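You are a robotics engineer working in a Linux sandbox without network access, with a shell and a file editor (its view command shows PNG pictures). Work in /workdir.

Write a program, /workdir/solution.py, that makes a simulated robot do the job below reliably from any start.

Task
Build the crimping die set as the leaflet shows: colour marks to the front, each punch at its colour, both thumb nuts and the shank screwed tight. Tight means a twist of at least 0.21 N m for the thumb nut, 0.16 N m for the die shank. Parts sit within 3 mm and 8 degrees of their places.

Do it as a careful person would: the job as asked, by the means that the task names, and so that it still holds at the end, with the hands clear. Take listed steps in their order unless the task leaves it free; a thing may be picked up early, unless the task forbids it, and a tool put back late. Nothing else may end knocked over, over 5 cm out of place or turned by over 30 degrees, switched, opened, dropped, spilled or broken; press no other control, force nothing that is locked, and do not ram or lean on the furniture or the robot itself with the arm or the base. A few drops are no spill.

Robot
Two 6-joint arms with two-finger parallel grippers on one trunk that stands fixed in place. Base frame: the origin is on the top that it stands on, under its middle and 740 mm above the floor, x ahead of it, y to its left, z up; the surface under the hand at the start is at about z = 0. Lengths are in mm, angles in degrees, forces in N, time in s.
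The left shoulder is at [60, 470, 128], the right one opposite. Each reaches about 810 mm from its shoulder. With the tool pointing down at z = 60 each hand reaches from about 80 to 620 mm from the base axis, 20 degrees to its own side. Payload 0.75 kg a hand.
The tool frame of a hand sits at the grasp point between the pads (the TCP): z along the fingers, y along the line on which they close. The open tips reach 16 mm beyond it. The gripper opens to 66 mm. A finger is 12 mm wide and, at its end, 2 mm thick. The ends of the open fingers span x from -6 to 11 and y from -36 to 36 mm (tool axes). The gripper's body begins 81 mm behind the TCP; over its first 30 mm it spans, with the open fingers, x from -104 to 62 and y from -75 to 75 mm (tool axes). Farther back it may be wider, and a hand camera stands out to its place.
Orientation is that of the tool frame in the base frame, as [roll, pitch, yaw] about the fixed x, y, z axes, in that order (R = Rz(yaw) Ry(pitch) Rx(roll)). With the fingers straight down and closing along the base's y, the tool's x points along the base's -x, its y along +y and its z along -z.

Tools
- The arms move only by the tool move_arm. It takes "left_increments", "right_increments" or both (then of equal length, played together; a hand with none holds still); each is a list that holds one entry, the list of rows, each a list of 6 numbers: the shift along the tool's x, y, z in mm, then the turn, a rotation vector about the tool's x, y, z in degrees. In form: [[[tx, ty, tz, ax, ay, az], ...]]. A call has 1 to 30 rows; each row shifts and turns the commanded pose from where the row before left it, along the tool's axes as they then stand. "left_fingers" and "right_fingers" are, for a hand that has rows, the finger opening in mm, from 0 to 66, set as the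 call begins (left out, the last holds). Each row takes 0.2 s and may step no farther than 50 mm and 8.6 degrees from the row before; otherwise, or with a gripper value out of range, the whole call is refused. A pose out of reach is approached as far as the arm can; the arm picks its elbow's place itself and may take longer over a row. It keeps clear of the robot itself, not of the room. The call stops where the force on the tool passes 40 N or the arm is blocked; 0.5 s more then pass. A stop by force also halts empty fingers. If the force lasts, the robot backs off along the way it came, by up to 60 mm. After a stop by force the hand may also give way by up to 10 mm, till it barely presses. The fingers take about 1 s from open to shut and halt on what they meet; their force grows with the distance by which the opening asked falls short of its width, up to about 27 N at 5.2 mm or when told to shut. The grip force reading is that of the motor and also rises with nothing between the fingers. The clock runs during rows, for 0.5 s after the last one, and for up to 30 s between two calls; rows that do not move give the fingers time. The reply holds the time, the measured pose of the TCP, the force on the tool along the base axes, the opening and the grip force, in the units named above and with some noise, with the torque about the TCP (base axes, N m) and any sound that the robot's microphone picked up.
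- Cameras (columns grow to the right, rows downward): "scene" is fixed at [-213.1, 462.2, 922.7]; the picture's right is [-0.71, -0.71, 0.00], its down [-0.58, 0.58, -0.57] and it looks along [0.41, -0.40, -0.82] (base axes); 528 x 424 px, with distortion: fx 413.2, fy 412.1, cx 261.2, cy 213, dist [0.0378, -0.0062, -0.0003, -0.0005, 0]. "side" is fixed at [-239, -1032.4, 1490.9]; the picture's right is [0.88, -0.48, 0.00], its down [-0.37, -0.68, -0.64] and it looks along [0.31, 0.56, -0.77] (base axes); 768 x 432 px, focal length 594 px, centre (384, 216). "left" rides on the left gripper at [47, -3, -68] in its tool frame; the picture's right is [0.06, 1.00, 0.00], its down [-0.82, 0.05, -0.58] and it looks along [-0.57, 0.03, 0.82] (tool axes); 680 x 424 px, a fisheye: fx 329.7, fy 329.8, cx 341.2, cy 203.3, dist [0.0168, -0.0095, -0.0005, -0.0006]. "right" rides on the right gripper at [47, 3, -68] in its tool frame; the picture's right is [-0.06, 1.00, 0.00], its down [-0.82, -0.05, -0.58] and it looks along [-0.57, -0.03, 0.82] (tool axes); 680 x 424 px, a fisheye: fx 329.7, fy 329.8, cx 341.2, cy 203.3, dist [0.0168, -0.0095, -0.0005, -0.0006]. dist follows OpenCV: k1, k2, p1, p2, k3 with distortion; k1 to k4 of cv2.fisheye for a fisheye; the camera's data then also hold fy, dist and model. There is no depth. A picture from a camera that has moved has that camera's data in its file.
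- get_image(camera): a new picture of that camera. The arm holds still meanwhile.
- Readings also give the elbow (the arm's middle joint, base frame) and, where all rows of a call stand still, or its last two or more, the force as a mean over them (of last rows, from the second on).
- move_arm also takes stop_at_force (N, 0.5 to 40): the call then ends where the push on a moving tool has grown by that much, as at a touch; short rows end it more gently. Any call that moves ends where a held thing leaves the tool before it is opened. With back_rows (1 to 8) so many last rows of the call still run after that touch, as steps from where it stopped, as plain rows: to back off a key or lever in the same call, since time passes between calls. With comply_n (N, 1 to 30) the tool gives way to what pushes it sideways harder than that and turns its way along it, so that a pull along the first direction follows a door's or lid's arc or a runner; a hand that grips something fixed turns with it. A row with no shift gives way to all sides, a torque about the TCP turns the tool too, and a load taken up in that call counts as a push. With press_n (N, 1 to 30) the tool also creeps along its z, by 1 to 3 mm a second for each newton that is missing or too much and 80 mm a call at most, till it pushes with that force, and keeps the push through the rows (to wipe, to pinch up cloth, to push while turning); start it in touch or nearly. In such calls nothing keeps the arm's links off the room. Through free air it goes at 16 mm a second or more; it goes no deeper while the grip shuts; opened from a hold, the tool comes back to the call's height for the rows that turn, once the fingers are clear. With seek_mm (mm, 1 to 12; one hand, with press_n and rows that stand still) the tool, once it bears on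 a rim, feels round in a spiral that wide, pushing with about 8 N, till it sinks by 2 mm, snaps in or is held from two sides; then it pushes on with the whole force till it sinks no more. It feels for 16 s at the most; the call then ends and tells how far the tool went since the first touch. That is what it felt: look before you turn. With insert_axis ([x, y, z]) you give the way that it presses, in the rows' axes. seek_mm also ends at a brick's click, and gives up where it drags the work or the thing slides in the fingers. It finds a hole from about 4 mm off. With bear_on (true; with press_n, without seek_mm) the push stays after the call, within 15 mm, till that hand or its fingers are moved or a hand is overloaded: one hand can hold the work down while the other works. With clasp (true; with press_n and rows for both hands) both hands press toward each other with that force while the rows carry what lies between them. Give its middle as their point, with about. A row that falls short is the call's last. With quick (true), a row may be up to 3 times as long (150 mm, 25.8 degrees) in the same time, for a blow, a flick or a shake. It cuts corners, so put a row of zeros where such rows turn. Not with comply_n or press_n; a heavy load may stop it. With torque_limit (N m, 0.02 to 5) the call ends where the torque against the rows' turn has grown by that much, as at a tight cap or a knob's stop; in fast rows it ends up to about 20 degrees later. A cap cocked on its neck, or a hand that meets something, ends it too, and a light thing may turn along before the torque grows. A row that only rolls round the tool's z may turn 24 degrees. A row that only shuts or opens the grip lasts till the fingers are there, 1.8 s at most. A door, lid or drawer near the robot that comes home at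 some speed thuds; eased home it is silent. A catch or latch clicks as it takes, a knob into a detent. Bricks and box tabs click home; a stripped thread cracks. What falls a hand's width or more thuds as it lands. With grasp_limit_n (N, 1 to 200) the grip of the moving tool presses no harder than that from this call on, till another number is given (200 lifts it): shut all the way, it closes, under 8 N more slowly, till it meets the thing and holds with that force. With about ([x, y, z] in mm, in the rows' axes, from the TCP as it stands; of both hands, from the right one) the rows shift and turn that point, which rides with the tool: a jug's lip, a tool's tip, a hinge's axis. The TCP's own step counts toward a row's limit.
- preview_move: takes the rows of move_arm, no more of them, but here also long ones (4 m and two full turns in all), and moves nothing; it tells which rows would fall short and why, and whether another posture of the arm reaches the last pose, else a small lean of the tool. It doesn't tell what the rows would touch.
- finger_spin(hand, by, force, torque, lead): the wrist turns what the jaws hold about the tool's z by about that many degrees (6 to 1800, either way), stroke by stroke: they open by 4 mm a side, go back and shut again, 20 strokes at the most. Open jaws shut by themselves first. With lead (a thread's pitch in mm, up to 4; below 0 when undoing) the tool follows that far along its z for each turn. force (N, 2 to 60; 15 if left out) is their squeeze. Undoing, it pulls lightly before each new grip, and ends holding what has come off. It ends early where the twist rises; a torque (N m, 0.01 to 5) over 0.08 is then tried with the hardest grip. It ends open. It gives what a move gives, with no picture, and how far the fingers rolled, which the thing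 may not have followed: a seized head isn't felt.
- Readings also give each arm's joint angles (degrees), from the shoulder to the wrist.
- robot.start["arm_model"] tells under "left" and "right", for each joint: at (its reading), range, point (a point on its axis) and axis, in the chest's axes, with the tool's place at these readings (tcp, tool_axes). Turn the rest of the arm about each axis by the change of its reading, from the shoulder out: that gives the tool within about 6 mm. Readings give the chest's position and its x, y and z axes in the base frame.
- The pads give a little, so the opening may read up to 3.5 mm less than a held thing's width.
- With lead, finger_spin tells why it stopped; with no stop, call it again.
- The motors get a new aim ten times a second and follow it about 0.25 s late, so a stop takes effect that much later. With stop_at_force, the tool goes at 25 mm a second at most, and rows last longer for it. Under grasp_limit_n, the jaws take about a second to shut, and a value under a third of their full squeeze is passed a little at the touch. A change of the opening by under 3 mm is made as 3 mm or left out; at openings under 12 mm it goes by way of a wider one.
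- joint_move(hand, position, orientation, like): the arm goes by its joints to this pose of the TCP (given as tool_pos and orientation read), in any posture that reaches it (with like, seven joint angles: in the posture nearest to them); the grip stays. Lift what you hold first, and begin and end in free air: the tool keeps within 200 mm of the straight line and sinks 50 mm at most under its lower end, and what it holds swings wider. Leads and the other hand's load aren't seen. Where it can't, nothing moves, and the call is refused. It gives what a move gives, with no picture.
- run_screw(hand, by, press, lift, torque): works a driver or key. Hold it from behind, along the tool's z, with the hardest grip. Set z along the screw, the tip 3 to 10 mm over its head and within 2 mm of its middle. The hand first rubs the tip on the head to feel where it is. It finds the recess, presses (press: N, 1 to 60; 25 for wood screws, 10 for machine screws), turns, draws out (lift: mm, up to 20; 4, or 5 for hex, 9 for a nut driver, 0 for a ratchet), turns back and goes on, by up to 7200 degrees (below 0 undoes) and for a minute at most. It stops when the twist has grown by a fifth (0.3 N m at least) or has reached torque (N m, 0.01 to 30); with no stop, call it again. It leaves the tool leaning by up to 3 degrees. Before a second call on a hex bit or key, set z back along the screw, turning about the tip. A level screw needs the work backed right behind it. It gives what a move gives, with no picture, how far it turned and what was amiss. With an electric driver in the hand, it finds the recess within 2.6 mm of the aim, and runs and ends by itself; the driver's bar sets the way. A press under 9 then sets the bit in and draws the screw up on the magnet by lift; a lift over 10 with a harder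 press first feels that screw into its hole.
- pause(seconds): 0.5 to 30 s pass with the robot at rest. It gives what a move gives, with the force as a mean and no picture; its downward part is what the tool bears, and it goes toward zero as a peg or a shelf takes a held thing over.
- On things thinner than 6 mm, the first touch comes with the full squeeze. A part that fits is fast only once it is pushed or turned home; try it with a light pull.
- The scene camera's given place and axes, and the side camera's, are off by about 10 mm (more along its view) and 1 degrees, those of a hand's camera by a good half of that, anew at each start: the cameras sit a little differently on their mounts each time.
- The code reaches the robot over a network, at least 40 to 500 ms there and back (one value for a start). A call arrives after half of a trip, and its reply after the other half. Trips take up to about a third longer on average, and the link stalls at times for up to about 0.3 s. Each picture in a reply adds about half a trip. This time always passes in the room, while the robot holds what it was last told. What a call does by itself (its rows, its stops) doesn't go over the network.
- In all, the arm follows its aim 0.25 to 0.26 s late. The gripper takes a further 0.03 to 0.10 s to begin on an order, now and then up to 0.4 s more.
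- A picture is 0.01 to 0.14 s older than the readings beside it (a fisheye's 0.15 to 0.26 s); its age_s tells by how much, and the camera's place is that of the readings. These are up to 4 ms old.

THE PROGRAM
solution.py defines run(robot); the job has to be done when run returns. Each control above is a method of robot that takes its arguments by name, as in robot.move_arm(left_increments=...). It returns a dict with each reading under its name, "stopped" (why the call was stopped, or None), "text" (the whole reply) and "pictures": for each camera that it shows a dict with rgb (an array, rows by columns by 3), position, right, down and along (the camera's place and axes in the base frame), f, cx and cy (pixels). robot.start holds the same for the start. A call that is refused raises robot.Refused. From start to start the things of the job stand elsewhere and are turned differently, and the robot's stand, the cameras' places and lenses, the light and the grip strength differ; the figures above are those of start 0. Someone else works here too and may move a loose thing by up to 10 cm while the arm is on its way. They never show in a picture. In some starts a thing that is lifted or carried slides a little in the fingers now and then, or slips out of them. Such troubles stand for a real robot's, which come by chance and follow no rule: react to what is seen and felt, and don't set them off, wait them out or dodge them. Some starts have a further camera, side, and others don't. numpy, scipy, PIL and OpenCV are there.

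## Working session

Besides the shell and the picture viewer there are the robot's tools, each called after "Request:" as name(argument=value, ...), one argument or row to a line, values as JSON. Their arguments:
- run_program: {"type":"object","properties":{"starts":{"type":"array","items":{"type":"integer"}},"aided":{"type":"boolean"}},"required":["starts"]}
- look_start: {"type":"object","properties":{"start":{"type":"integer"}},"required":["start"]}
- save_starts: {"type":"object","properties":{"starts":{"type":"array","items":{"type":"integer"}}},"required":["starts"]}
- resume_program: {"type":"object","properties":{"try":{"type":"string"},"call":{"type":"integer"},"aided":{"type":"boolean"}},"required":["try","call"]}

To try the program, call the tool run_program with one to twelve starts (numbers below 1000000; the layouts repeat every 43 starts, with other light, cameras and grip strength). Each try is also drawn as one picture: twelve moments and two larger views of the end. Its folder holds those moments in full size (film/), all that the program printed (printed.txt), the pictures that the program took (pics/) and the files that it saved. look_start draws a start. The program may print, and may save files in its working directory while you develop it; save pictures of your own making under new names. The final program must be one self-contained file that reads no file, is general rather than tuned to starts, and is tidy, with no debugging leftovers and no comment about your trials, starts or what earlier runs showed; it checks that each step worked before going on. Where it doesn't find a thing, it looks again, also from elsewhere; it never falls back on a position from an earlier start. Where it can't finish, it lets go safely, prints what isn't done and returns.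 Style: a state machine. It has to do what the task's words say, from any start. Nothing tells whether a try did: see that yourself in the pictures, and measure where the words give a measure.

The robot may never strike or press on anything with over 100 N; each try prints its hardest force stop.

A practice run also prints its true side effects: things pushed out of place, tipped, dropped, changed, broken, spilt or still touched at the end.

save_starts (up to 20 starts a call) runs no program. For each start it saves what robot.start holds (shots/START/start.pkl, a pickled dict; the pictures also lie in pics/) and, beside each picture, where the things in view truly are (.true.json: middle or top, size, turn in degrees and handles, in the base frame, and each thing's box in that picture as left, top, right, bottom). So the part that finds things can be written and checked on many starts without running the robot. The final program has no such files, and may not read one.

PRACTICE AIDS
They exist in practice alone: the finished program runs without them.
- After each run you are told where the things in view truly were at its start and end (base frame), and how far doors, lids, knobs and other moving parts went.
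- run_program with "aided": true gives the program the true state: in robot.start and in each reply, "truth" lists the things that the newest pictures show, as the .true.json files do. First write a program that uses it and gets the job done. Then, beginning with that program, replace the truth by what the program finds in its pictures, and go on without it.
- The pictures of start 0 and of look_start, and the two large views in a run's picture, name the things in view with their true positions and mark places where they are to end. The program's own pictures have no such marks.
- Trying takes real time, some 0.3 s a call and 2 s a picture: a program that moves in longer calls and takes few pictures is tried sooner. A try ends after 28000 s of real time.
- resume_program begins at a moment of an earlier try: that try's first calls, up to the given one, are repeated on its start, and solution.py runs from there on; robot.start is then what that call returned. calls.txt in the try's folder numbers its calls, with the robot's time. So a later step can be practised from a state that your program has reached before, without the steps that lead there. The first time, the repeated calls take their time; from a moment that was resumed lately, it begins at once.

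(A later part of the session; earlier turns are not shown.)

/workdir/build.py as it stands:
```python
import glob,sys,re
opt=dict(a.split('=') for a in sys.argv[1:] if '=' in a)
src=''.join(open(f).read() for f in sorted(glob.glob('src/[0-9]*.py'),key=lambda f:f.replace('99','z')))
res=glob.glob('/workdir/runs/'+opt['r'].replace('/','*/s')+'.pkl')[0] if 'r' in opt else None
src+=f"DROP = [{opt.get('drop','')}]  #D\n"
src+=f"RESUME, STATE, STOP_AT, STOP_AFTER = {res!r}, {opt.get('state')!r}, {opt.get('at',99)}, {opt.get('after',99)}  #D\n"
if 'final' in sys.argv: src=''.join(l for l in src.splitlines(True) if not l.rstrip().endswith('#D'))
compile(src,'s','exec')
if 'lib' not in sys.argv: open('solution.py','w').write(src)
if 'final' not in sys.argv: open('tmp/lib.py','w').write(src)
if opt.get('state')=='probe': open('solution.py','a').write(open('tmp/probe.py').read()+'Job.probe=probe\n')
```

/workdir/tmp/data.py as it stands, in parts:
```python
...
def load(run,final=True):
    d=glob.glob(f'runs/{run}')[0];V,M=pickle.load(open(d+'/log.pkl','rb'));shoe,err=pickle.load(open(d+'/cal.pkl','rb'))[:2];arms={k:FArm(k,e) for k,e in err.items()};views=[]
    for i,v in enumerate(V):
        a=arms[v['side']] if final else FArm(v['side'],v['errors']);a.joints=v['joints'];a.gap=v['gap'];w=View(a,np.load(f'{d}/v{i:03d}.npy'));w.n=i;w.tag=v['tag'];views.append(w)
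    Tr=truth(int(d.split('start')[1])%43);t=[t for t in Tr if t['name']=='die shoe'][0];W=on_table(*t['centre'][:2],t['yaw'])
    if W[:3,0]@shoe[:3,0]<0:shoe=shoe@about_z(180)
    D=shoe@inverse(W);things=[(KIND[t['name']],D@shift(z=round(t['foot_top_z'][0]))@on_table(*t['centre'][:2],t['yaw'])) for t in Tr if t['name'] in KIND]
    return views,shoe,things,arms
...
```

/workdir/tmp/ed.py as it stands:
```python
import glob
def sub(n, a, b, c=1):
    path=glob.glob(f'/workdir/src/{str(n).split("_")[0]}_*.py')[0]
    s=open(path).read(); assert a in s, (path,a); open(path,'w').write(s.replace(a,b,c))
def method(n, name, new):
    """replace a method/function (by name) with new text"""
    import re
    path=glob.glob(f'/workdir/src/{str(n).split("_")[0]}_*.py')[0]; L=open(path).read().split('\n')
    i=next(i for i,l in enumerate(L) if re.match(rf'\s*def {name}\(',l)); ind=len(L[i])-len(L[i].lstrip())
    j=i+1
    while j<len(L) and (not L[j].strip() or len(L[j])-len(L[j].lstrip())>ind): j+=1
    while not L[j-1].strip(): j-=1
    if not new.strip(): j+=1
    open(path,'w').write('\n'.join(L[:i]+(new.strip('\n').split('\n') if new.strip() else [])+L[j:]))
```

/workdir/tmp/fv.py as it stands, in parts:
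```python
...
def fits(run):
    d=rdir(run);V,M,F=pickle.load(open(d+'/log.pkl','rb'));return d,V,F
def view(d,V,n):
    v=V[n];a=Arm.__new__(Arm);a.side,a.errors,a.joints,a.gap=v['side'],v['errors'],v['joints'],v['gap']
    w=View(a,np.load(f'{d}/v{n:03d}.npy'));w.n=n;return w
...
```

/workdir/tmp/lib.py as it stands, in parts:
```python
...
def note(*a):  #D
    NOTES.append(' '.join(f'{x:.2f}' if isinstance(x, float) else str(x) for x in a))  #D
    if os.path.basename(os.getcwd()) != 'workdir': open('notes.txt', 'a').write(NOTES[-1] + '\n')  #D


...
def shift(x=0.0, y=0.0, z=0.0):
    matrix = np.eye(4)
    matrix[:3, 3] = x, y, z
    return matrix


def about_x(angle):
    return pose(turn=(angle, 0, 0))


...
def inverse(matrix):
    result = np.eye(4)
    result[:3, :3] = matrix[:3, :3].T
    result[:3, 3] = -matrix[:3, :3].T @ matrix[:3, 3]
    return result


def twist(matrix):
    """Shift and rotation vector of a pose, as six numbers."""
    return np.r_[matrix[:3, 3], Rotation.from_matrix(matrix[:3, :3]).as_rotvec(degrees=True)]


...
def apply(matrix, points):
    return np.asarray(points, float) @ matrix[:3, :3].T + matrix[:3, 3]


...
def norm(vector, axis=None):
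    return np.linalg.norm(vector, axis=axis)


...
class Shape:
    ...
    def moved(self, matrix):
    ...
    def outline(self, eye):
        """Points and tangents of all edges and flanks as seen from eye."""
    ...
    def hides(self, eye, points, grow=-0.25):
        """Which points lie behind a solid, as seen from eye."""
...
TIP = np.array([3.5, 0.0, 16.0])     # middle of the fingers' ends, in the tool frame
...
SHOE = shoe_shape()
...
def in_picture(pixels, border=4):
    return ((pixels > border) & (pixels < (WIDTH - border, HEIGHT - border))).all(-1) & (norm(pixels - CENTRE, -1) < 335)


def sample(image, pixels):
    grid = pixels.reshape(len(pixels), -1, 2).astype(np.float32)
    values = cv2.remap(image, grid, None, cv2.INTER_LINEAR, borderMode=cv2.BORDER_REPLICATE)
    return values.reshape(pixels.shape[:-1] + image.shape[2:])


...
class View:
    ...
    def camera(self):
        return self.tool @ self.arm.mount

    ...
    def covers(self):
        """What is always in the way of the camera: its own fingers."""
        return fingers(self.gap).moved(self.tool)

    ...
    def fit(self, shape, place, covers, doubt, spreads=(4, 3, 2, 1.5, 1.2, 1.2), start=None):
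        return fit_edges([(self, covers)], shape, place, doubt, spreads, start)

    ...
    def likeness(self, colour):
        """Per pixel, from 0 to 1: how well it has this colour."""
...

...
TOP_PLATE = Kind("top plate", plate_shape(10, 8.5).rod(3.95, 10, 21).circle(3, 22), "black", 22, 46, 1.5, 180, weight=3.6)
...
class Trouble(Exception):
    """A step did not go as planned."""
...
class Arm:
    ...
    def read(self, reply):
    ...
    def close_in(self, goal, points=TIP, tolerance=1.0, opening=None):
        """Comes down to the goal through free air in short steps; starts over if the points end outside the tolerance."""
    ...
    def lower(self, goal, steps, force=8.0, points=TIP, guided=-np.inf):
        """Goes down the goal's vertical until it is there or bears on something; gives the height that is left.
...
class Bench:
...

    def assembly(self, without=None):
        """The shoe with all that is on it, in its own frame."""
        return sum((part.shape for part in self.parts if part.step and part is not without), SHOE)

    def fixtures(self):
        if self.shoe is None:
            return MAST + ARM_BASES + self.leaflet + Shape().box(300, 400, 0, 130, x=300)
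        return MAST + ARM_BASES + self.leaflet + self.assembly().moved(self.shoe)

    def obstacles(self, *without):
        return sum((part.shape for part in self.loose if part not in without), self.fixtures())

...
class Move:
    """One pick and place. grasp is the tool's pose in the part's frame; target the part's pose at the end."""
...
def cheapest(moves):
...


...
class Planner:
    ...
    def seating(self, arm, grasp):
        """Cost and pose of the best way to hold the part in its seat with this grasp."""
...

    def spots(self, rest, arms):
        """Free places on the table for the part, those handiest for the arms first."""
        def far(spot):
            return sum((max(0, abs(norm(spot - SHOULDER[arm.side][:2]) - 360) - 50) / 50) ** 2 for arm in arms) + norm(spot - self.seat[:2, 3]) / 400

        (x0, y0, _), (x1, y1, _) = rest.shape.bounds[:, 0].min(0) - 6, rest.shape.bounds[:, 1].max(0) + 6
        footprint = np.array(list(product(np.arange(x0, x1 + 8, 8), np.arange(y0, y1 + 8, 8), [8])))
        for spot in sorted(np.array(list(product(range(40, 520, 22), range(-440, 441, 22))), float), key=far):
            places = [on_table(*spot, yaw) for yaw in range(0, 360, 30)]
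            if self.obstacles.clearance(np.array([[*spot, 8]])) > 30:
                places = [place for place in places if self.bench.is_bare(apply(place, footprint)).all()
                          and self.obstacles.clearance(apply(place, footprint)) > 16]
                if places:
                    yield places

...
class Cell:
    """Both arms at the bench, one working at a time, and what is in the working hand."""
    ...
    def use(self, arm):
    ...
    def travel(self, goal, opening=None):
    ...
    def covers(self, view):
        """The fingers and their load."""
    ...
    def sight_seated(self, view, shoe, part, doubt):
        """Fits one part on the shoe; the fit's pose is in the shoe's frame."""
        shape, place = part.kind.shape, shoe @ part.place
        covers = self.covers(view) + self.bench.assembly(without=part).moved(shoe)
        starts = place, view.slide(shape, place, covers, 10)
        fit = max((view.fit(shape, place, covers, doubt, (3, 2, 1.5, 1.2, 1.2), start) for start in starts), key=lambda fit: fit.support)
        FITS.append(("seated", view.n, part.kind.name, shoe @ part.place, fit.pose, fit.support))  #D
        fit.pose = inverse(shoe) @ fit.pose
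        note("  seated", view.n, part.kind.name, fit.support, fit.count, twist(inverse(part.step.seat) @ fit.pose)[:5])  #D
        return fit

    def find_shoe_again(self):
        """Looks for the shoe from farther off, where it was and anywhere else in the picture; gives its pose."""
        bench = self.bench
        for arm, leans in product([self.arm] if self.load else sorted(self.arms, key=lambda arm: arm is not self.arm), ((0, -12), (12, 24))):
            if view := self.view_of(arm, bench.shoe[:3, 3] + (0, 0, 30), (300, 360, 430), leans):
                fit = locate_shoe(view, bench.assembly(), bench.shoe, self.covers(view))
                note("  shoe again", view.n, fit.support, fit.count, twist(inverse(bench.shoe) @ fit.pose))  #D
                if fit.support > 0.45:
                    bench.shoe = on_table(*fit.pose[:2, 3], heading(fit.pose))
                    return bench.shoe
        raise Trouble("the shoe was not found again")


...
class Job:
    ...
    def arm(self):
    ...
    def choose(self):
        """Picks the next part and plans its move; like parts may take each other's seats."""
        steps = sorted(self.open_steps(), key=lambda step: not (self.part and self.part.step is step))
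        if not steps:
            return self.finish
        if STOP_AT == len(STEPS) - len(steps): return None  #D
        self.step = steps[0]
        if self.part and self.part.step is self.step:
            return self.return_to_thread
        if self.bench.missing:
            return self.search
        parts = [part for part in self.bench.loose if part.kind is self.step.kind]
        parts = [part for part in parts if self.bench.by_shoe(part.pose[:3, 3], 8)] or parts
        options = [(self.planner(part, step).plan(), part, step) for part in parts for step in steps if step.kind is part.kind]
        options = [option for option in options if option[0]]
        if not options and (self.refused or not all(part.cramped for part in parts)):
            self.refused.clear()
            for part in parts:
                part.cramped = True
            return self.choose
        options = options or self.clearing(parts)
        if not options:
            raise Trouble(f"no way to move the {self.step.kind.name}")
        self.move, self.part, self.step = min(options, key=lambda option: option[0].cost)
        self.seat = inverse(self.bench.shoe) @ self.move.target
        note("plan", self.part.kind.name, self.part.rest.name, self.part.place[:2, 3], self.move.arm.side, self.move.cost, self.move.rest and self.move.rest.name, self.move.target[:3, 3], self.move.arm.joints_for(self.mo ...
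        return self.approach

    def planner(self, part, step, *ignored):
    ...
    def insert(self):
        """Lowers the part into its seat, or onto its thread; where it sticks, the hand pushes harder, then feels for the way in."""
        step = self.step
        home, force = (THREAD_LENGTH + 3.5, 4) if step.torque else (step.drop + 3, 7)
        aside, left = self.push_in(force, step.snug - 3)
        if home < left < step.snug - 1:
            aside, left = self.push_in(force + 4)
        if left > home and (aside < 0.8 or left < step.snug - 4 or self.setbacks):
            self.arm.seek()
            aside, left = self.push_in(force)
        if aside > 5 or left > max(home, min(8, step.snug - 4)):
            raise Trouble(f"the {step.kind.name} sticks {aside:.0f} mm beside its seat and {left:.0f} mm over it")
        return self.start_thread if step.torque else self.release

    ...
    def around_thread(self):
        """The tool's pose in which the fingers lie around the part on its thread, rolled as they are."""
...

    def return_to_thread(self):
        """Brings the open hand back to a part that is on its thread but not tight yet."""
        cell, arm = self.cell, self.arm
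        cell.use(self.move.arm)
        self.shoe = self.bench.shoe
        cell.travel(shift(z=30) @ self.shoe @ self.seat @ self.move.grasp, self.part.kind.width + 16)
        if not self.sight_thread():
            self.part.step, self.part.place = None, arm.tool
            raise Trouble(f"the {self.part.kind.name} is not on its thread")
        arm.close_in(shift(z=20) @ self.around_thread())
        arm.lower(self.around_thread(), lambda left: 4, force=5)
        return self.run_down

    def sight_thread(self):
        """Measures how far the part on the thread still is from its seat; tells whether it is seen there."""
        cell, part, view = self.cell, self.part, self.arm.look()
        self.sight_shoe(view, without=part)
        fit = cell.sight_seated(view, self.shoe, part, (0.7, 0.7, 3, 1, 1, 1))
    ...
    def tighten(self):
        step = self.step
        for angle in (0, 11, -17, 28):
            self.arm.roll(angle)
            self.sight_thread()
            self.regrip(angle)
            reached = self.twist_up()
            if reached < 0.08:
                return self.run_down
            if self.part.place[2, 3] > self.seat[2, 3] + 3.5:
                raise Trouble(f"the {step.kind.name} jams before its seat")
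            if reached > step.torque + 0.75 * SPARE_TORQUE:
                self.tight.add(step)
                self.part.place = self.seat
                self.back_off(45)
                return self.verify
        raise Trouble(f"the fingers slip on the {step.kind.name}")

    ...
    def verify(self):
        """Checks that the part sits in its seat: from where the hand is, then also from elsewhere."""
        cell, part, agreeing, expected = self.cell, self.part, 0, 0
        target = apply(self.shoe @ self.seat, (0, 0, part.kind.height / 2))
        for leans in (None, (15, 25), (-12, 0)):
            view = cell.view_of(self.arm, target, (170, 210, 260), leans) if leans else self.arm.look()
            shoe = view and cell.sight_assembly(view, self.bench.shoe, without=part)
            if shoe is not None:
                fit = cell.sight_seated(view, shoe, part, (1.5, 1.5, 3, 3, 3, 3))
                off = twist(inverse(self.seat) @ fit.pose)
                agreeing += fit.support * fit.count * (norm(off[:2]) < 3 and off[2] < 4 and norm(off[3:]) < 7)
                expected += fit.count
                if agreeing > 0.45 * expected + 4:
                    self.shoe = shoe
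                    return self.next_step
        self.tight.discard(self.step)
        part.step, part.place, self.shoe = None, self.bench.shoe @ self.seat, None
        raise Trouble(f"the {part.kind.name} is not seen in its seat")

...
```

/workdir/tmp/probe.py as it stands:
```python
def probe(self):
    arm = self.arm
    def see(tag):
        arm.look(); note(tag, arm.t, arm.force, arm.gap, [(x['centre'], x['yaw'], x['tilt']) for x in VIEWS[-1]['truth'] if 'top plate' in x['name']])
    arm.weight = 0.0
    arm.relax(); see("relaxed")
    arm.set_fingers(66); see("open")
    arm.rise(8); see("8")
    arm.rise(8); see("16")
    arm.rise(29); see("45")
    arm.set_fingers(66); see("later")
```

```bash
cd /workdir/tmp && cat > e.py <<'E'
from ed import *
sub(6,'''    def assembly(self, without=None):
        """The shoe with all that is on it, in its own frame."""
        return sum((part.shape for part in self.parts if part.step and part is not without), SHOE)

    def fixtures(self):''','''    def assembly(self, *without):
        """The shoe with all that is on it, in its own frame."""
        return sum((part.shape for part in self.parts if part.step and part not in without), SHOE)

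    def fixtures(self, *without):''')
sub(6,"self.leaflet + self.assembly().moved(self.shoe)","self.leaflet + self.assembly(*without).moved(self.shoe)")
sub(6,"if part not in without), self.fixtures())","if part not in without), self.fixtures(*without))")
sub(8,"self.bench.assembly(without=part).moved(shoe)","self.bench.assembly(part).moved(shoe)")
sub(7,'''    def spots(self, rest, arms):''','''    def rejoin(self):
        """The best move that brings an empty hand around the part on its thread."""
        grasp = shift(z=self.kind.pinch + TIP[2]) @ about_x(180)
        options = [(arm, *self.seating(arm, grasp)) for arm in self.arms]
        return cheapest(Move(arm, grasp, target, cost) for arm, cost, target in options if target is not None)

    def spots(self, rest, arms):''')
method(9,'return_to_thread','''
    def return_to_thread(self):
        """Brings an open hand back to a part that is on its thread but not tight yet."""
        cell, part, move = self.cell, self.part, self.planner(self.part, self.step).rejoin()
        if not move:
            self.refused.clear()
            raise Trouble(f"no way to reach the {part.kind.name} on its thread")
        cell.use(move.arm)
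        self.shoe = self.bench.shoe
        cell.travel(shift(z=part.kind.height + 10) @ move.target @ move.grasp, part.kind.width + 16)
        if not self.sight_thread():
            part.step, part.place = None, move.target
            raise Trouble(f"the {part.kind.name} is not on its thread")
        self.arm.close_in(shift(z=part.kind.height - part.kind.pinch + 6) @ self.around_thread())
        self.arm.lower(self.around_thread(), lambda left: 4, force=5)
        return self.run_down
''')
sub(9,"home < left < step.snug - 1:","home < left < step.snug - 0.3:")
sub(9,"self.seat[2, 3] + 3.5:\n                raise Trouble(f\"the {step.kind.name} jams","self.seat[2, 3] + 4.2:\n                raise Trouble(f\"the {step.kind.name} jams")
sub(9,'''                off = twist(inverse(self.seat) @ fit.pose)
                agreeing += fit.support * fit.count * (norm(off[:2]) < 3 and off[2] < 4 and norm(off[3:]) < 7)
''','''                off = twist(inverse(self.seat) @ fit.pose)
                placed = norm(off[:2]) < 3.2 and -4 < off[2] < (5.5 if self.step.torque else 4) and norm(off[3:]) < 7
                agreeing += fit.support * fit.count * (placed and not cell.is_other_plate(view, part.kind, shoe @ fit.pose))
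''')
sub(8,'''    def find_shoe_again(self):''','''    def is_other_plate(self, view, kind, placed):
        """Whether what was taken for the top plate is too bright for it: the punch plate under it has the same outline."""
        if kind is not TOP_PLATE:
            return False
        points = apply(placed, [(x, y, 10) for x in range(-60, 61, 8) for y in range(-18, 19, 6)])
        pixels = view.pixels(points)
        shown = in_picture(pixels) & ~view.covers().hides(view.camera[:3, 3], points)
        note("  black", sample(view.likeness(kind.colour), pixels[shown]).mean(), shown.sum())  #D
        return sample(view.likeness(kind.colour), pixels[shown]).sum() < 0.4 * shown.sum()

    def find_shoe_again(self):''')
E
python e.py && cd .. && grep -n "assembly(without" src/*.py; grep -n -A8 "def plate_shape" src/2_shapes.py; python build.py lib; cat > tmp/t29.py <<'E'
import sys,re; sys.path.insert(0,'tmp')
from fv import *
import lib
lib.note=print
for run in sys.argv[1:]:
    d,V,F=fits(run);t=open(d+'/notes.txt').read()
    for m in re.finditer(r'== verify.*?\n(.*?)(?=\n==)',t,re.S):
        for n in map(int,re.findall(r'seated (\d+) top',m.group(1))):
            f=[f for f in F if f[1]==n and f[0]=='seated']
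            if f: print(run,Cell.is_other_plate(None,view(d,V,n),TOP_PLATE,f[0][4]))
E
python tmp/t29.py 034_start0 034_start2 034_start5 040_start1 040_start3 040_start4 040_start6 040_start7 040_start8
```

```text
src/8_cell.py:279:        assembly, covers = self.bench.assembly(without), self.covers(view)
224:def plate_shape(thickness, bore):
225-    shape = Shape().block(98, 23, 0, thickness, spacing=6)
226-    for x, z in product((-PILLAR_X, PILLAR_X), (0, thickness)):
227-        shape.circle(bore, z, x)
228-    return shape
229-
230-
231-def punch_plate_shape():
232-    shape = plate_shape(12, 12.1)
  black 0.9788807 94
034_start0 False
  black 0.98355657 91
034_start2 False
  black 0.9909925 98
034_start5 False
  black 0.98332757 91
040_start1 False
  black 0.98953545 98
040_start3 False
  black 0.9824418 92
040_start4 False
  black 0.3209644 98
040_start6 True
  black 0.28868335 109
040_start6 True
  black 0.98817545 93
040_start7 False
  black 0.98609835 84
040_start8 False
```

```bash
cd /workdir && sed -i 's/sum() < 0.4 \* shown.sum()/sum() < 0.6 * shown.sum()/' src/8_cell.py && python build.py after=12 && rm -rf tmp/src_042 && cp -r src tmp/src_042 && tail -3 solution.py | cut -c1-150 && df -h /workdir | tail -1
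```

```text
    job.run(getattr(job, STATE or name))  #D
DROP = []  #D
RESUME, STATE, STOP_AT, STOP_AFTER = None, None, 99, 12  #D
/dev/vda        252G  8.4G   73G  11% /
```

Request:
run_program(
  starts=[10,11,12,13,14,15],
  aided=true,
)

```text
start 10: the program ran to its end; ended at 1788 s after 1263 calls; force stops 0; side effects: none; picture: runs/042_start10/film.png
truly, at the start (base frame, mm): die shoe middle [224.0, -112.0, 63.0], turned 8.0 degrees; anvil middle [290.0, 98.0, 12.0], turned -119.0 degrees; strip guide middle [495.0, 238.0, 10.0], turned -105.0 degrees; stop post middle [397.0, 299.0, 20.0], turned 49.0 degrees; die spring middle [341.0, 263.0, 25.0], turned -137.0 degrees; guide bush middle [159.0, 110.0, 14.0], turned 63.0 degrees; strip guide middle [178.0, 44.0, 10.0], turned 115.0 degrees; stop post middle [140.0, 250.0, 20.0], turned -34.0 degrees; die spring middle [479.0, 309.0, 25.0], turned 45.0 degrees; guide bush middle [223.0, 378.0, 14.0], turned -91.0 degrees; punch plate middle [433.0, 46.0, 6.0], turned 110.0 degrees; wire punch middle [200.0, -379.0, 26.0], turned -113.0 degrees; sleeve punch middle [233.0, -302.0, 26.0], turned -113.0 degrees; trim punch middle [216.0, -341.0, 26.0], turned -113.0 degrees; top plate middle [470.0, -195.0, 11.0], turned -89.0 degrees; thumb nut middle [397.0, -155.0, 8.0], turned -103.0 degrees
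truly, at the end (base frame, mm): die shoe middle [224.0, -111.0, 63.0], turned 8.0 degrees; anvil middle [225.0, -112.0, 34.0], turned 8.0 degrees; strip guide middle [219.0, -74.0, 32.0], turned 8.0 degrees; stop post middle [272.0, -105.0, 42.0], turned 86.0 degrees; die spring middle [300.0, -100.0, 47.0], turned 116.0 degrees; guide bush middle [300.0, -100.0, 86.0], turned 43.0 degrees; strip guide middle [229.0, -149.0, 32.0], turned 8.0 degrees; stop post middle [177.0, -119.0, 42.0], turned -54.0 degrees; die spring middle [149.0, -123.0, 47.0], turned 53.0 degrees; guide bush middle [149.0, -123.0, 86.0], turned 90.0 degrees; punch plate middle [225.0, -111.0, 83.0], turned 8.0 degrees; wire punch middle [201.0, -115.0, 77.0], turned -82.0 degrees; sleeve punch middle [224.0, -111.0, 77.0], turned -146.0 degrees; trim punch middle [249.0, -107.0, 77.0], turned -149.0 degrees; top plate middle [224.0, -111.0, 110.0], turned -171.0 degrees; thumb nut middle [149.0, -122.0, 117.0], turned -98.0 degrees
approach: the strip guide is no longer seen under the fingers
approach: the strip guide is not where it was
The die set is built.

start 11: the program ran to its end; ended at 1939 s after 1314 calls; force stops 0; side effects: none; picture: runs/042_start11/film.png
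truly, at the start (base frame, mm): die shoe middle [312.0, -67.0, 63.0], turned 87.0 degrees; anvil middle [325.0, 254.0, 12.0], turned 136.0 degrees; strip guide middle [133.0, -49.0, 10.0], turned 21.0 degrees; stop post middle [366.0, 157.0, 20.0], turned 16.0 degrees; die spring middle [548.0, 144.0, 25.0], turned -124.0 degrees; guide bush middle [350.0, 371.0, 14.0], turned 117.0 degrees; strip guide middle [315.0, 191.0, 10.0], turned -8.0 degrees; stop post middle [210.0, -117.0, 20.0], turned 54.0 degrees; die spring middle [407.0, 231.0, 25.0], turned -180.0 degrees; guide bush middle [79.0, 289.0, 14.0], turned -136.0 degrees; punch plate middle [419.0, 96.0, 6.0], turned -92.0 degrees; wire punch middle [283.0, -384.0, 26.0], turned -83.0 degrees; sleeve punch middle [272.0, -301.0, 26.0], turned -83.0 degrees; trim punch middle [278.0, -342.0, 26.0], turned -83.0 degrees; top plate middle [432.0, -230.0, 11.0], turned -77.0 degrees; thumb nut middle [240.0, -225.0, 8.0], turned -36.0 degrees
truly, at the end (base frame, mm): die shoe middle [312.0, -67.0, 63.0], turned 87.0 degrees; anvil middle [313.0, -67.0, 34.0], turned -93.0 degrees; strip guide middle [275.0, -65.0, 32.0], turned 87.0 degrees; stop post middle [310.0, -115.0, 42.0], turned -17.0 degrees; die spring middle [309.0, -142.0, 47.0], turned -111.0 degrees; guide bush middle [317.0, 9.0, 86.0], turned 87.0 degrees; strip guide middle [350.0, -69.0, 32.0], turned 87.0 degrees; stop post middle [315.0, -19.0, 42.0], turned 66.0 degrees; die spring middle [316.0, 9.0, 47.0], turned 118.0 degrees; guide bush middle [308.0, -142.0, 86.0], turned 161.0 degrees; punch plate middle [314.0, -66.0, 83.0], turned 86.0 degrees; wire punch middle [312.0, -90.0, 77.0], turned -41.0 degrees; top plate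 middle [312.0, -67.0, 110.0], turned -93.0 degrees; thumb nut middle [317.0, 9.0, 117.0], turned -92.0 degrees; thumb nut middle [308.0, -143.0, 117.0], turned -95.0 degrees; die shank middle [312.0, -67.0, 129.0], turned -28.0 degrees
insert: the anvil sticks 8 mm beside its seat and 7 mm over it
set_down: the guide bush met something over the table
insert: the thumb nut sticks 2 mm beside its seat and 16 mm over it
The die set is built.

start 12: the program ran to its end; ended at 2121 s after 1403 calls; force stops 0; side effects: none; picture: runs/042_start12/film.png
truly, at the start (base frame, mm): die shoe middle [216.0, -154.0, 63.0], turned -75.0 degrees; anvil middle [17.0, -100.0, 12.0], turned 40.0 degrees; strip guide middle [265.0, 196.0, 10.0], turned 59.0 degrees; stop post middle [314.0, 345.0, 20.0], turned 180.0 degrees; die spring middle [275.0, 110.0, 25.0], turned 24.0 degrees; guide bush middle [350.0, 229.0, 14.0], turned -15.0 degrees; strip guide middle [181.0, 155.0, 10.0], turned 174.0 degrees; stop post middle [120.0, 260.0, 20.0], turned -141.0 degrees; die spring middle [208.0, 216.0, 25.0], turned -88.0 degrees; guide bush middle [111.0, 209.0, 14.0], turned 57.0 degrees; punch plate middle [370.0, 19.0, 6.0], turned 90.0 degrees; wire punch middle [198.0, -451.0, 26.0], turned -78.0 degrees; sleeve punch middle [181.0, -368.0, 26.0], turned -78.0 degrees; trim punch middle [189.0, -410.0, 26.0], turned -78.0 degrees; top plate middle [345.0, -237.0, 11.0], turned -97.0 degrees; thumb nut middle [260.0, -313.0, 8.0], turned -85.0 degrees
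truly, at the end (base frame, mm): die shoe middle [216.0, -154.0, 63.0], turned -75.0 degrees; anvil middle [216.0, -154.0, 34.0], turned -75.0 degrees; strip guide middle [180.0, -164.0, 32.0], turned 106.0 degrees; die spring middle [195.0, -81.0, 47.0], turned 18.0 degrees; guide bush middle [196.0, -81.0, 86.0], turned -29.0 degrees; strip guide middle [253.0, -144.0, 32.0], turned 105.0 degrees; stop post middle [229.0, -200.0, 42.0], turned 177.0 degrees; die spring middle [237.0, -227.0, 47.0], turned -120.0 degrees; guide bush middle [236.0, -227.0, 86.0], turned 155.0 degrees; punch plate middle [217.0, -155.0, 83.0], turned -74.0 degrees; wire punch middle [211.0, -132.0, 77.0], turned -6.0 degrees; sleeve punch middle [216.0, -155.0, 77.0], turned -6.0 degrees; trim punch middle [223.0, -178.0, 77.0], turned 24.0 degrees; top plate middle [216.0, -154.0, 110.0], turned -74.0 degrees; thumb nut middle [236.0, -227.0, 117.0], turned -78.0 degrees; thumb nut middle [196.0, -80.0, 117.0], turned -1.0 degrees
approach: the spring is not where it was
The die set is built.

start 13: the program ran to its end; ended at 2005 s after 1240 calls; force stops 0; side effects: none; picture: runs/042_start13/film.png
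truly, at the start (base frame, mm): die shoe middle [238.0, -50.0, 63.0], turned -90.0 degrees; anvil middle [95.0, 59.0, 12.0], turned -72.0 degrees; strip guide middle [381.0, -24.0, 10.0], turned -141.0 degrees; stop post middle [388.0, 315.0, 20.0], turned -168.0 degrees; die spring middle [209.0, 227.0, 25.0], turned -68.0 degrees; guide bush middle [545.0, 260.0, 14.0], turned -19.0 degrees; strip guide middle [236.0, 384.0, 10.0], turned 34.0 degrees; stop post middle [145.0, -90.0, 20.0], turned 161.0 degrees; die spring middle [120.0, 155.0, 25.0], turned -83.0 degrees; guide bush middle [114.0, 344.0, 14.0], turned -67.0 degrees; punch plate middle [437.0, 143.0, 6.0], turned -5.0 degrees; wire punch middle [127.0, -242.0, 26.0], turned -96.0 degrees; sleeve punch middle [135.0, -158.0, 26.0], turned -96.0 degrees; trim punch middle [131.0, -200.0, 26.0], turned -96.0 degrees; top plate middle [377.0, -214.0, 11.0], turned 91.0 degrees; thumb nut middle [297.0, -250.0, 8.0], turned -81.0 degrees
truly, at the end (base frame, mm): die shoe middle [238.0, -50.0, 63.0], turned -90.0 degrees; anvil middle [238.0, -50.0, 34.0], turned -90.0 degrees; strip guide middle [200.0, -50.0, 32.0], turned -90.0 degrees; stop post middle [238.0, -98.0, 42.0], turned 135.0 degrees; die spring middle [239.0, -126.0, 47.0], turned -38.0 degrees; guide bush middle [238.0, 26.0, 86.0], turned -57.0 degrees; strip guide middle [276.0, -50.0, 32.0], turned -90.0 degrees; stop post middle [238.0, -2.0, 42.0], turned -180.0 degrees; die spring middle [238.0, 26.0, 47.0], turned -89.0 degrees; guide bush middle [238.0, -126.0, 86.0], turned 5.0 degrees; punch plate middle [238.0, -51.0, 83.0], turned -90.0 degrees; wire punch middle [238.0, -27.0, 77.0], turned -110.0 degrees; sleeve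 punch middle [238.0, -50.0, 77.0], turned -81.0 degrees; trim punch middle [238.0, -75.0, 77.0], turned -80.0 degrees; top plate middle [238.0, -50.0, 110.0], turned 90.0 degrees; thumb nut middle [238.0, -126.0, 117.0], turned -58.0 degrees
The die set is built.

start 14: the program crashed; ended at 1114 s after 888 calls; force stops 0; side effects: die punch plate is still touched; picture: runs/042_start14/film.png
truly, at the start (base frame, mm): die shoe middle [292.0, -154.0, 63.0], turned -170.0 degrees; anvil middle [438.0, 194.0, 12.0], turned -167.0 degrees; strip guide middle [418.0, 340.0, 10.0], turned -156.0 degrees; stop post middle [151.0, 210.0, 20.0], turned 34.0 degrees; die spring middle [538.0, 280.0, 25.0], turned 164.0 degrees; guide bush middle [254.0, 338.0, 14.0], turned 88.0 degrees; strip guide middle [172.0, -13.0, 10.0], turned 20.0 degrees; stop post middle [209.0, 123.0, 20.0], turned -170.0 degrees; die spring middle [206.0, 222.0, 25.0], turned -95.0 degrees; guide bush middle [288.0, 117.0, 14.0], turned 58.0 degrees; punch plate middle [396.0, 34.0, 6.0], turned -98.0 degrees; wire punch middle [178.0, -339.0, 26.0], turned -52.0 degrees; sleeve punch middle [359.0, -326.0, 22.0], turned 33.0 degrees; trim punch middle [152.0, -306.0, 26.0], turned -52.0 degrees; top plate middle [454.0, -220.0, 11.0], turned -90.0 degrees; thumb nut middle [323.0, -265.0, 8.0], turned 160.0 degrees
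truly, at the end (base frame, mm): die shoe middle [292.0, -154.0, 63.0], turned -170.0 degrees; anvil middle [292.0, -154.0, 34.0], turned 10.0 degrees; strip guide middle [286.0, -117.0, 32.0], turned -170.0 degrees; stop post middle [245.0, -162.0, 42.0], turned 158.0 degrees; die spring middle [218.0, -167.0, 47.0], turned 85.0 degrees; guide bush middle [367.0, -142.0, 86.0], turned 59.0 degrees; strip guide middle [299.0, -192.0, 32.0], turned 10.0 degrees; stop post middle [340.0, -146.0, 42.0], turned 126.0 degrees; die spring middle [367.0, -141.0, 47.0], turned -124.0 degrees; guide bush middle [218.0, -167.0, 86.0], turned 50.0 degrees; punch plate middle [296.0, -149.0, 145.0], turned -170.0 degrees; wire punch middle [178.0, -339.0, 26.0], turned -52.0 degrees; sleeve punch middle [359.0, -326.0, 22.0], turned 33.0 degrees; trim punch middle [152.0, -306.0, 26.0], turned -52.0 degrees; top plate middle [454.0, -220.0, 11.0], turned -90.0 degrees; thumb nut middle [323.0, -265.0, 8.0], turned 160.0 degrees
insert: the punch plate sticks 6 mm beside its seat and 25 mm over it
insert: the punch plate sticks 2 mm beside its seat and 14 mm over it
insert: the punch plate sticks 6 mm beside its seat and 25 mm over it
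put_down: no place to put the punch plate down
Traceback (most recent call last):
  File "solution.py", line 2524, in run
    if robot.start["t"] < 1: return _run(robot)  #D
                                    ~~~~^^^^^^^
  File "solution.py", line 2507, in run
    job.run(job.survey)
    ~~~~~~~^^^^^^^^^^^^
  File "solution.py", line 2064, in run
    state = state()
  File "solution.py", line 2483, in recover
    return self.put_down if self.move.rest or (self.setbacks % 3 == 0 and part.kind not in PUNCHES) else self.align
                            ^^^^^^^^^^^^^^
AttributeError: 'NoneType' object has no attribute 'rest'

start 15: the program ran to its end; ended at 692 s after 534 calls; force stops 0; side effects: none; picture: runs/042_start15/film.png
truly, at the start (base frame, mm): die shoe middle [185.0, 152.0, 63.0], turned 131.0 degrees; anvil middle [155.0, 344.0, 12.0], turned -52.0 degrees; strip guide middle [301.0, 316.0, 10.0], turned 148.0 degrees; stop post middle [362.0, 391.0, 20.0], turned -125.0 degrees; die spring middle [412.0, 395.0, 25.0], turned -96.0 degrees; guide bush middle [388.0, 238.0, 14.0], turned 100.0 degrees; strip guide middle [340.0, 70.0, 10.0], turned 46.0 degrees; stop post middle [475.0, 425.0, 20.0], turned 113.0 degrees; die spring middle [477.0, 314.0, 25.0], turned -128.0 degrees; guide bush middle [237.0, 312.0, 14.0], turned 169.0 degrees; punch plate middle [467.0, 91.0, 6.0], turned -101.0 degrees; wire punch middle [188.0, -249.0, 26.0], turned -106.0 degrees; sleeve punch middle [211.0, -168.0, 26.0], turned -106.0 degrees; trim punch middle [200.0, -209.0, 26.0], turned -106.0 degrees; top plate middle [266.0, -64.0, 11.0], turned 11.0 degrees; thumb nut middle [432.0, -201.0, 8.0], turned -109.0 degrees
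truly, at the end (base frame, mm): die shoe middle [185.0, 152.0, 63.0], turned 131.0 degrees; anvil middle [185.0, 152.0, 34.0], turned -49.0 degrees; strip guide middle [214.0, 176.0, 32.0], turned 131.0 degrees; stop post middle [153.0, 187.0, 42.0], turned 22.0 degrees; die spring middle [135.0, 209.0, 47.0], turned -138.0 degrees; guide bush middle [235.0, 95.0, 86.0], turned 72.0 degrees; strip guide middle [157.0, 126.0, 32.0], turned 131.0 degrees; stop post middle [216.0, 115.0, 42.0], turned 63.0 degrees; die spring middle [235.0, 94.0, 47.0], turned -166.0 degrees; guide bush middle [135.0, 209.0, 86.0], turned 150.0 degrees; punch plate middle [259.0, 241.0, 6.0], turned 142.0 degrees; wire punch middle [188.0, -249.0, 26.0], turned -106.0 degrees; sleeve punch middle [211.0, -168.0, 26.0], turned -106.0 degrees; trim punch middle [200.0, -209.0, 26.0], turned -106.0 degrees; top plate middle [266.0, -64.0, 11.0], turned 11.0 degrees; thumb nut middle [432.0, -201.0, 8.0], turned -109.0 degrees
align: the left arm was stopped on its way
choose: no way to move the punch plate
choose: no way to move the punch plate
choose: no way to move the punch plate
choose: no way to move the punch plate
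choose: no way to move the punch plate
choose: no way to move the punch plate
choose: no way to move the punch plate
Not done: punch plate, red punch, yellow punch, green punch, top plate, thumb nut, thumb nut, shank
```

```bash
cd /workdir && tac runs/042_start14/notes.txt | sed '/^plan punch plate/q' | tac | grep -v '^found' | cut -c1-210 | head -120
```

```text
plan punch plate upright [405.9  28.9] right 1.90 None [ 300.1 -158.9   77. ] [ 56.6   7.5 107.2  -9.   60.4  47.8]
== approach t=928 calls=733
  part 119 punch plate upright 0.67 0.95 128 [ 0.9 -0.8 -0.7 -0.1 -0.3 -0.2]
   close n2.4/-0.2 n0.8/4.9 n1.6/-0.7
  part 120 punch plate upright 0.66 0.81 149 [ 0.8 -0.1 -0.7 -0.2 -0.2 -0. ]
   close g0.3/5.3 g0.7/3.7 g2.0/1.0 n0.6/8.5 n0.8/4.0 g0.4/1.7 g1.2/-1.3
== grasp t=944 calls=748
   lower g0.9/5.7:1 g1.1/3.5:1 g0.4/-1.0:2
  gap [2.7 8.4 3.7 0.9 0.4 3.5] 45.80 46.00 32.80 [ 0.5 -0.2  1.1  0.   0.  -0.5]
== lift t=949 calls=752
  load 121 1.38 0.73 1.38 0.73 153 [-0.6 -0.1 -0.5 -0.9 -0.3  0.7]
== align t=951 calls=755
  load 122 1.12 0.72 1.12 0.72 153 [-0.1  0.   0.1 -0.2  0.   0.1]
  shoe 122 0.65 246 [-0.5  1.7 -0.7  0.4  0.2  0. ]
  load 123 1.13 0.78 1.13 0.78 153 [ 0.   0.  -0.1 -0.2  0.   0.1]
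  shoe 123 0.64 244 [-0.3 -2.1 -0.1 -0.5  0.  -0.3]
  load 124 1.13 0.75 1.13 0.75 152 [-0.1 -0.   0.  -0.2 -0.  -0.1]
   close n3.6/10.5 n1.5/-0.0
   lower n0.8/13.6:-1 g1.1/6.9:-0 n0.8/-0.8:-1
  load 125 1.23 0.73 1.23 0.73 149 [ 0.1  0.  -0.   0.5 -0.  -0. ]
   close g0.3/6.2 g0.3/4.7 g0.9/1.9 g1.0/-0.9 n1.3/7.6 n2.1/5.3 g1.7/2.4 g1.1/0.8 n1.6/6.6 g0.9/4.4 g0.9/2.1 g0.5/0.6
== insert t=979 calls=781
   lower g0.5/27.5:7
  load 126 1.23 0.74 1.23 0.74 148 [-0.  -0.   0.1 -0.   0.3  0. ]
  left 0.54 24.38
  seek ['t: 999.0', 'left_tool_pos: [314.1, 481.9, 231.2]']
   lower n6.4/28.9:-1 g6.4/28.1:-0 g6.8/27.4:3 g6.7/27.4:5
  load 127 1.21 0.73 1.21 0.73 147 [ 0.1 -0.  -0.3  0.6  2.  -0. ]
  left 6.43 24.57
TROUBLE the punch plate sticks 6 mm beside its seat and 25 mm over it
== recover t=1003 calls=791
== align t=1010 calls=797
  load 128 1.16 0.75 1.16 0.75 153 [-0.  -0.  -0.   0.2  0.  -0.1]
  shoe 128 0.66 252 [ 0.2  1.4 -0.3  0.3  0.1  0.4]
  load 129 1.09 0.75 1.09 0.75 153 [-0.  0.  0. -0. -0.  0.]
  shoe 129 0.71 234 [-0.7 -1.3 -0.6 -0.4  0.1 -0.4]
  load 130 1.12 0.73 1.12 0.73 153 [ 0.  -0.   0.  -0.1 -0.  -0. ]
   close n2.4/9.7 g1.3/0.1
   lower n1.7/12.0:-2 g1.1/7.0:1 g1.0/-0.4:-1
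  load 131 1.24 0.74 1.24 0.74 150 [ 0.   0.  -0.   0.1  0.   0. ]
   close g1.3/5.8 n0.7/3.3 g0.6/0.5 n0.8/7.1 g0.8/5.4 g1.0/1.4 g0.3/0.3
== insert t=1030 calls=817
   lower g0.8/25.1:2 g1.2/22.8:1 g1.2/21.6:1 g1.1/16.8:10 g1.2/16.9:17
  load 132 0.35 0.18 0.87 0.74 133 [ 0.2 -0.   0.3 -0.7  8.2 -0.4]
  left 2.34 13.37
   lower g2.3/16.2:28
  load 133 1.19 0.73 1.19 0.73 133 [ 0.  -0.  -0.2  0.2  0.5  0. ]
  left 2.28 13.35
STOPPED right move_arm stopped in row 2 (right hand): it sank and bears again, or is held from two sides; the commanded pose is now the measured one []
  seek ['t: 1047.6', 'left_tool_pos: [314.1, 482.0, 231.2]']
   lower n1.9/18.1:1 g2.1/16.6:11
  load 134 1.21 0.74 1.21 0.74 133 [ 0.  -0.  -0.   0.3  2.1 -0.3]
  left 2.47 13.59
TROUBLE the punch plate sticks 2 mm beside its seat and 14 mm over it
== recover t=1050 calls=831
== align t=1060 calls=840
  load 135 1.14 0.75 1.14 0.75 154 [ 0.   0.   0.   0.2  0.6 -0.1]
  shoe 135 0.76 174 [ 0.3  1.4 -0.8  0.2  0.1  0.3]
  load 136 1.08 0.76 1.08 0.76 154 [-0.   0.   0.1  0.  -0.1  0. ]
  shoe 136 0.80 152 [-0.1 -1.5 -0.2 -0.3  0.3 -0.4]
  load 137 1.13 0.79 1.13 0.79 154 [ 0.   0.  -0.1 -0.1  0.   0. ]
   close n1.9/8.6 g0.7/0.7
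   lower g2.5/14.4:-0 n1.8/5.7:-4 n2.3/1.2:0 n0.6/-0.7:-3
  load 138 1.27 0.82 1.27 0.82 151 [ 0.   0.  -0.  -0.  -0.1  0. ]
   close n0.9/6.9 g0.9/4.4 g0.6/2.2 g0.9/-0.6 n2.4/10.1 g1.6/7.4 g1.2/4.5 g1.0/2.7 g0.9/-0.3 n0.9/10.3 n1.1/6.0 g1.2/4.1 g1.8/1.8 g1.3/0.5
== insert t=1090 calls=869
   lower g2.2/27.5:8
  load 139 1.31 0.81 1.31 0.81 149 [-0.  -0.   0.  -0.1  0.5 -0. ]
  left 2.25 24.42
STOPPED right move_arm stopped in row 2 (right hand): it sank and bears again, or is held from two sides; the commanded pose is now the measured one []
  seek ['t: 1099.3', 'left_tool_pos: [314.1, 482.0, 231.3]']
   lower n5.9/30.0:-6 g5.9/30.1:-2 g5.9/29.8:2 g6.0/28.7:3 g6.2/27.8:4 g6.2/27.8:10
  load 140 1.27 0.78 1.27 0.78 148 [-0.  -0.   0.  -0.1  2.2 -0.1]
  left 6.10 24.78
TROUBLE the punch plate sticks 6 mm beside its seat and 25 mm over it
== recover t=1105 calls=881
== put_down t=1112 calls=887
TROUBLE no place to put the punch plate down
== recover t=1112 calls=887
```

```bash
cd /workdir && grep -n '^plan punch plate' runs/042_start15/notes.txt; awk '/^plan punch plate/{f=1} f' runs/042_start15/notes.txt | grep -v '^found' | cut -c1-210 | head -70
```

```text
326:plan punch plate upright [473.8  89. ] left 0.37 None [192.1 149.4  77. ] [-67.3   4.1 111.9   1.9  67.2 -16.2]
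plan punch plate upright [473.8  89. ] left 0.37 None [192.1 149.4  77. ] [-67.3   4.1 111.9   1.9  67.2 -16.2]
== approach t=603 calls=503
  part 95 punch plate upright 0.84 0.97 156 [ 0.9  0.6  0.2 -0.2 -0.1 -0.1]
   close n1.2/1.8 g0.8/-0.4
  part 96 punch plate upright 0.84 0.84 156 [-0.2  0.3  0.2 -0.2  0.   0. ]
   close g0.4/4.4 g0.9/1.8 g0.2/-1.6
== grasp t=614 calls=511
   lower g0.7/9.3:1 g0.4/3.2:2 g1.1/0.2:2
  gap [4.4 5.  4.7 1.  1.7 3. ] 45.80 46.00 27.60 [-2.6  0.2  2.3 -0.3 -0.2  0.6]
== lift t=619 calls=515
  load 97 1.34 0.70 1.34 0.70 152 [ 0.1 -0.1  3.5 -1.  -0.6 -0.4]
== align t=622 calls=518
STOPPED left move_arm stopped in row 20 (left hand): the held thing left the tool; the commanded pose is now the measured one []
TROUBLE the left arm was stopped on its way
== recover t=627 calls=519
LOST punch plate [217.2 217.9 158.7] [ 35.2 -63.8 158.7]
== choose t=628 calls=520
== search t=628 calls=520
identify punch plate [99, 100] [('upside down', 0.5), ('upright', 0.37), ('upright', 0.37), ('upright', 0.37), ('upright', 0.35), ('upright', 0.33), ('askew', 0.27)]
== choose t=640 calls=527
== choose t=640 calls=527
TROUBLE no way to move the punch plate
== recover t=640 calls=527
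== choose t=672 calls=528
TROUBLE no way to move the punch plate
== recover t=672 calls=528
== choose t=675 calls=529
TROUBLE no way to move the punch plate
== recover t=675 calls=529
== choose t=677 calls=530
TROUBLE no way to move the punch plate
== recover t=677 calls=530
== choose t=680 calls=531
TROUBLE no way to move the punch plate
== recover t=680 calls=531
== choose t=683 calls=532
TROUBLE no way to move the punch plate
== recover t=683 calls=532
== choose t=685 calls=533
TROUBLE no way to move the punch plate
== finish t=685 calls=533
```

```bash
cd /workdir && python tmp/vs.py 042_start15 2 0.9 0,0,680,424 "[97,98,99,100]"; sed -n 231,240p src/2_shapes.py; python - <<'E'
import pickle
V,M,F=pickle.load(open('runs/042_start15/log.pkl','rb'))
for n in (96,97,98,99,100):
    print(n,[ (t['centre'],t.get('yaw'),t.get('tilt')) for t in V[n]['truth'] if 'punch plate' in t['name']])
E
```

```text
def punch_plate_shape():
    shape = plate_shape(12, 12.1)
    for x in (-PUNCH_PITCH, 0, PUNCH_PITCH):
        shape.circle(5, 12, x).rectangle(6.7, 3.9, 12, x, -16.5)
    return shape


def nut_shape():
    shape = Shape().rod(16, 5, 15).circle(15.1, 5).circle(15.4, 16).circle(4.2, 16).box(10, 10, 15, 16)
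    return shape.rod(8, 0, 5).circle(8, 0).circle(4.2, 0)
96 [([467.0, 91.0, 6.0], -101.0, 0)]
97 [([468.0, 92.0, 47.0], -102.0, 1)]
98 [([259.0, 241.0, 6.0], 142.0, 180)]
99 [([259.0, 241.0, 6.0], 142.0, 180)]
100 [([259.0, 241.0, 6.0], 142.0, 180)]
```

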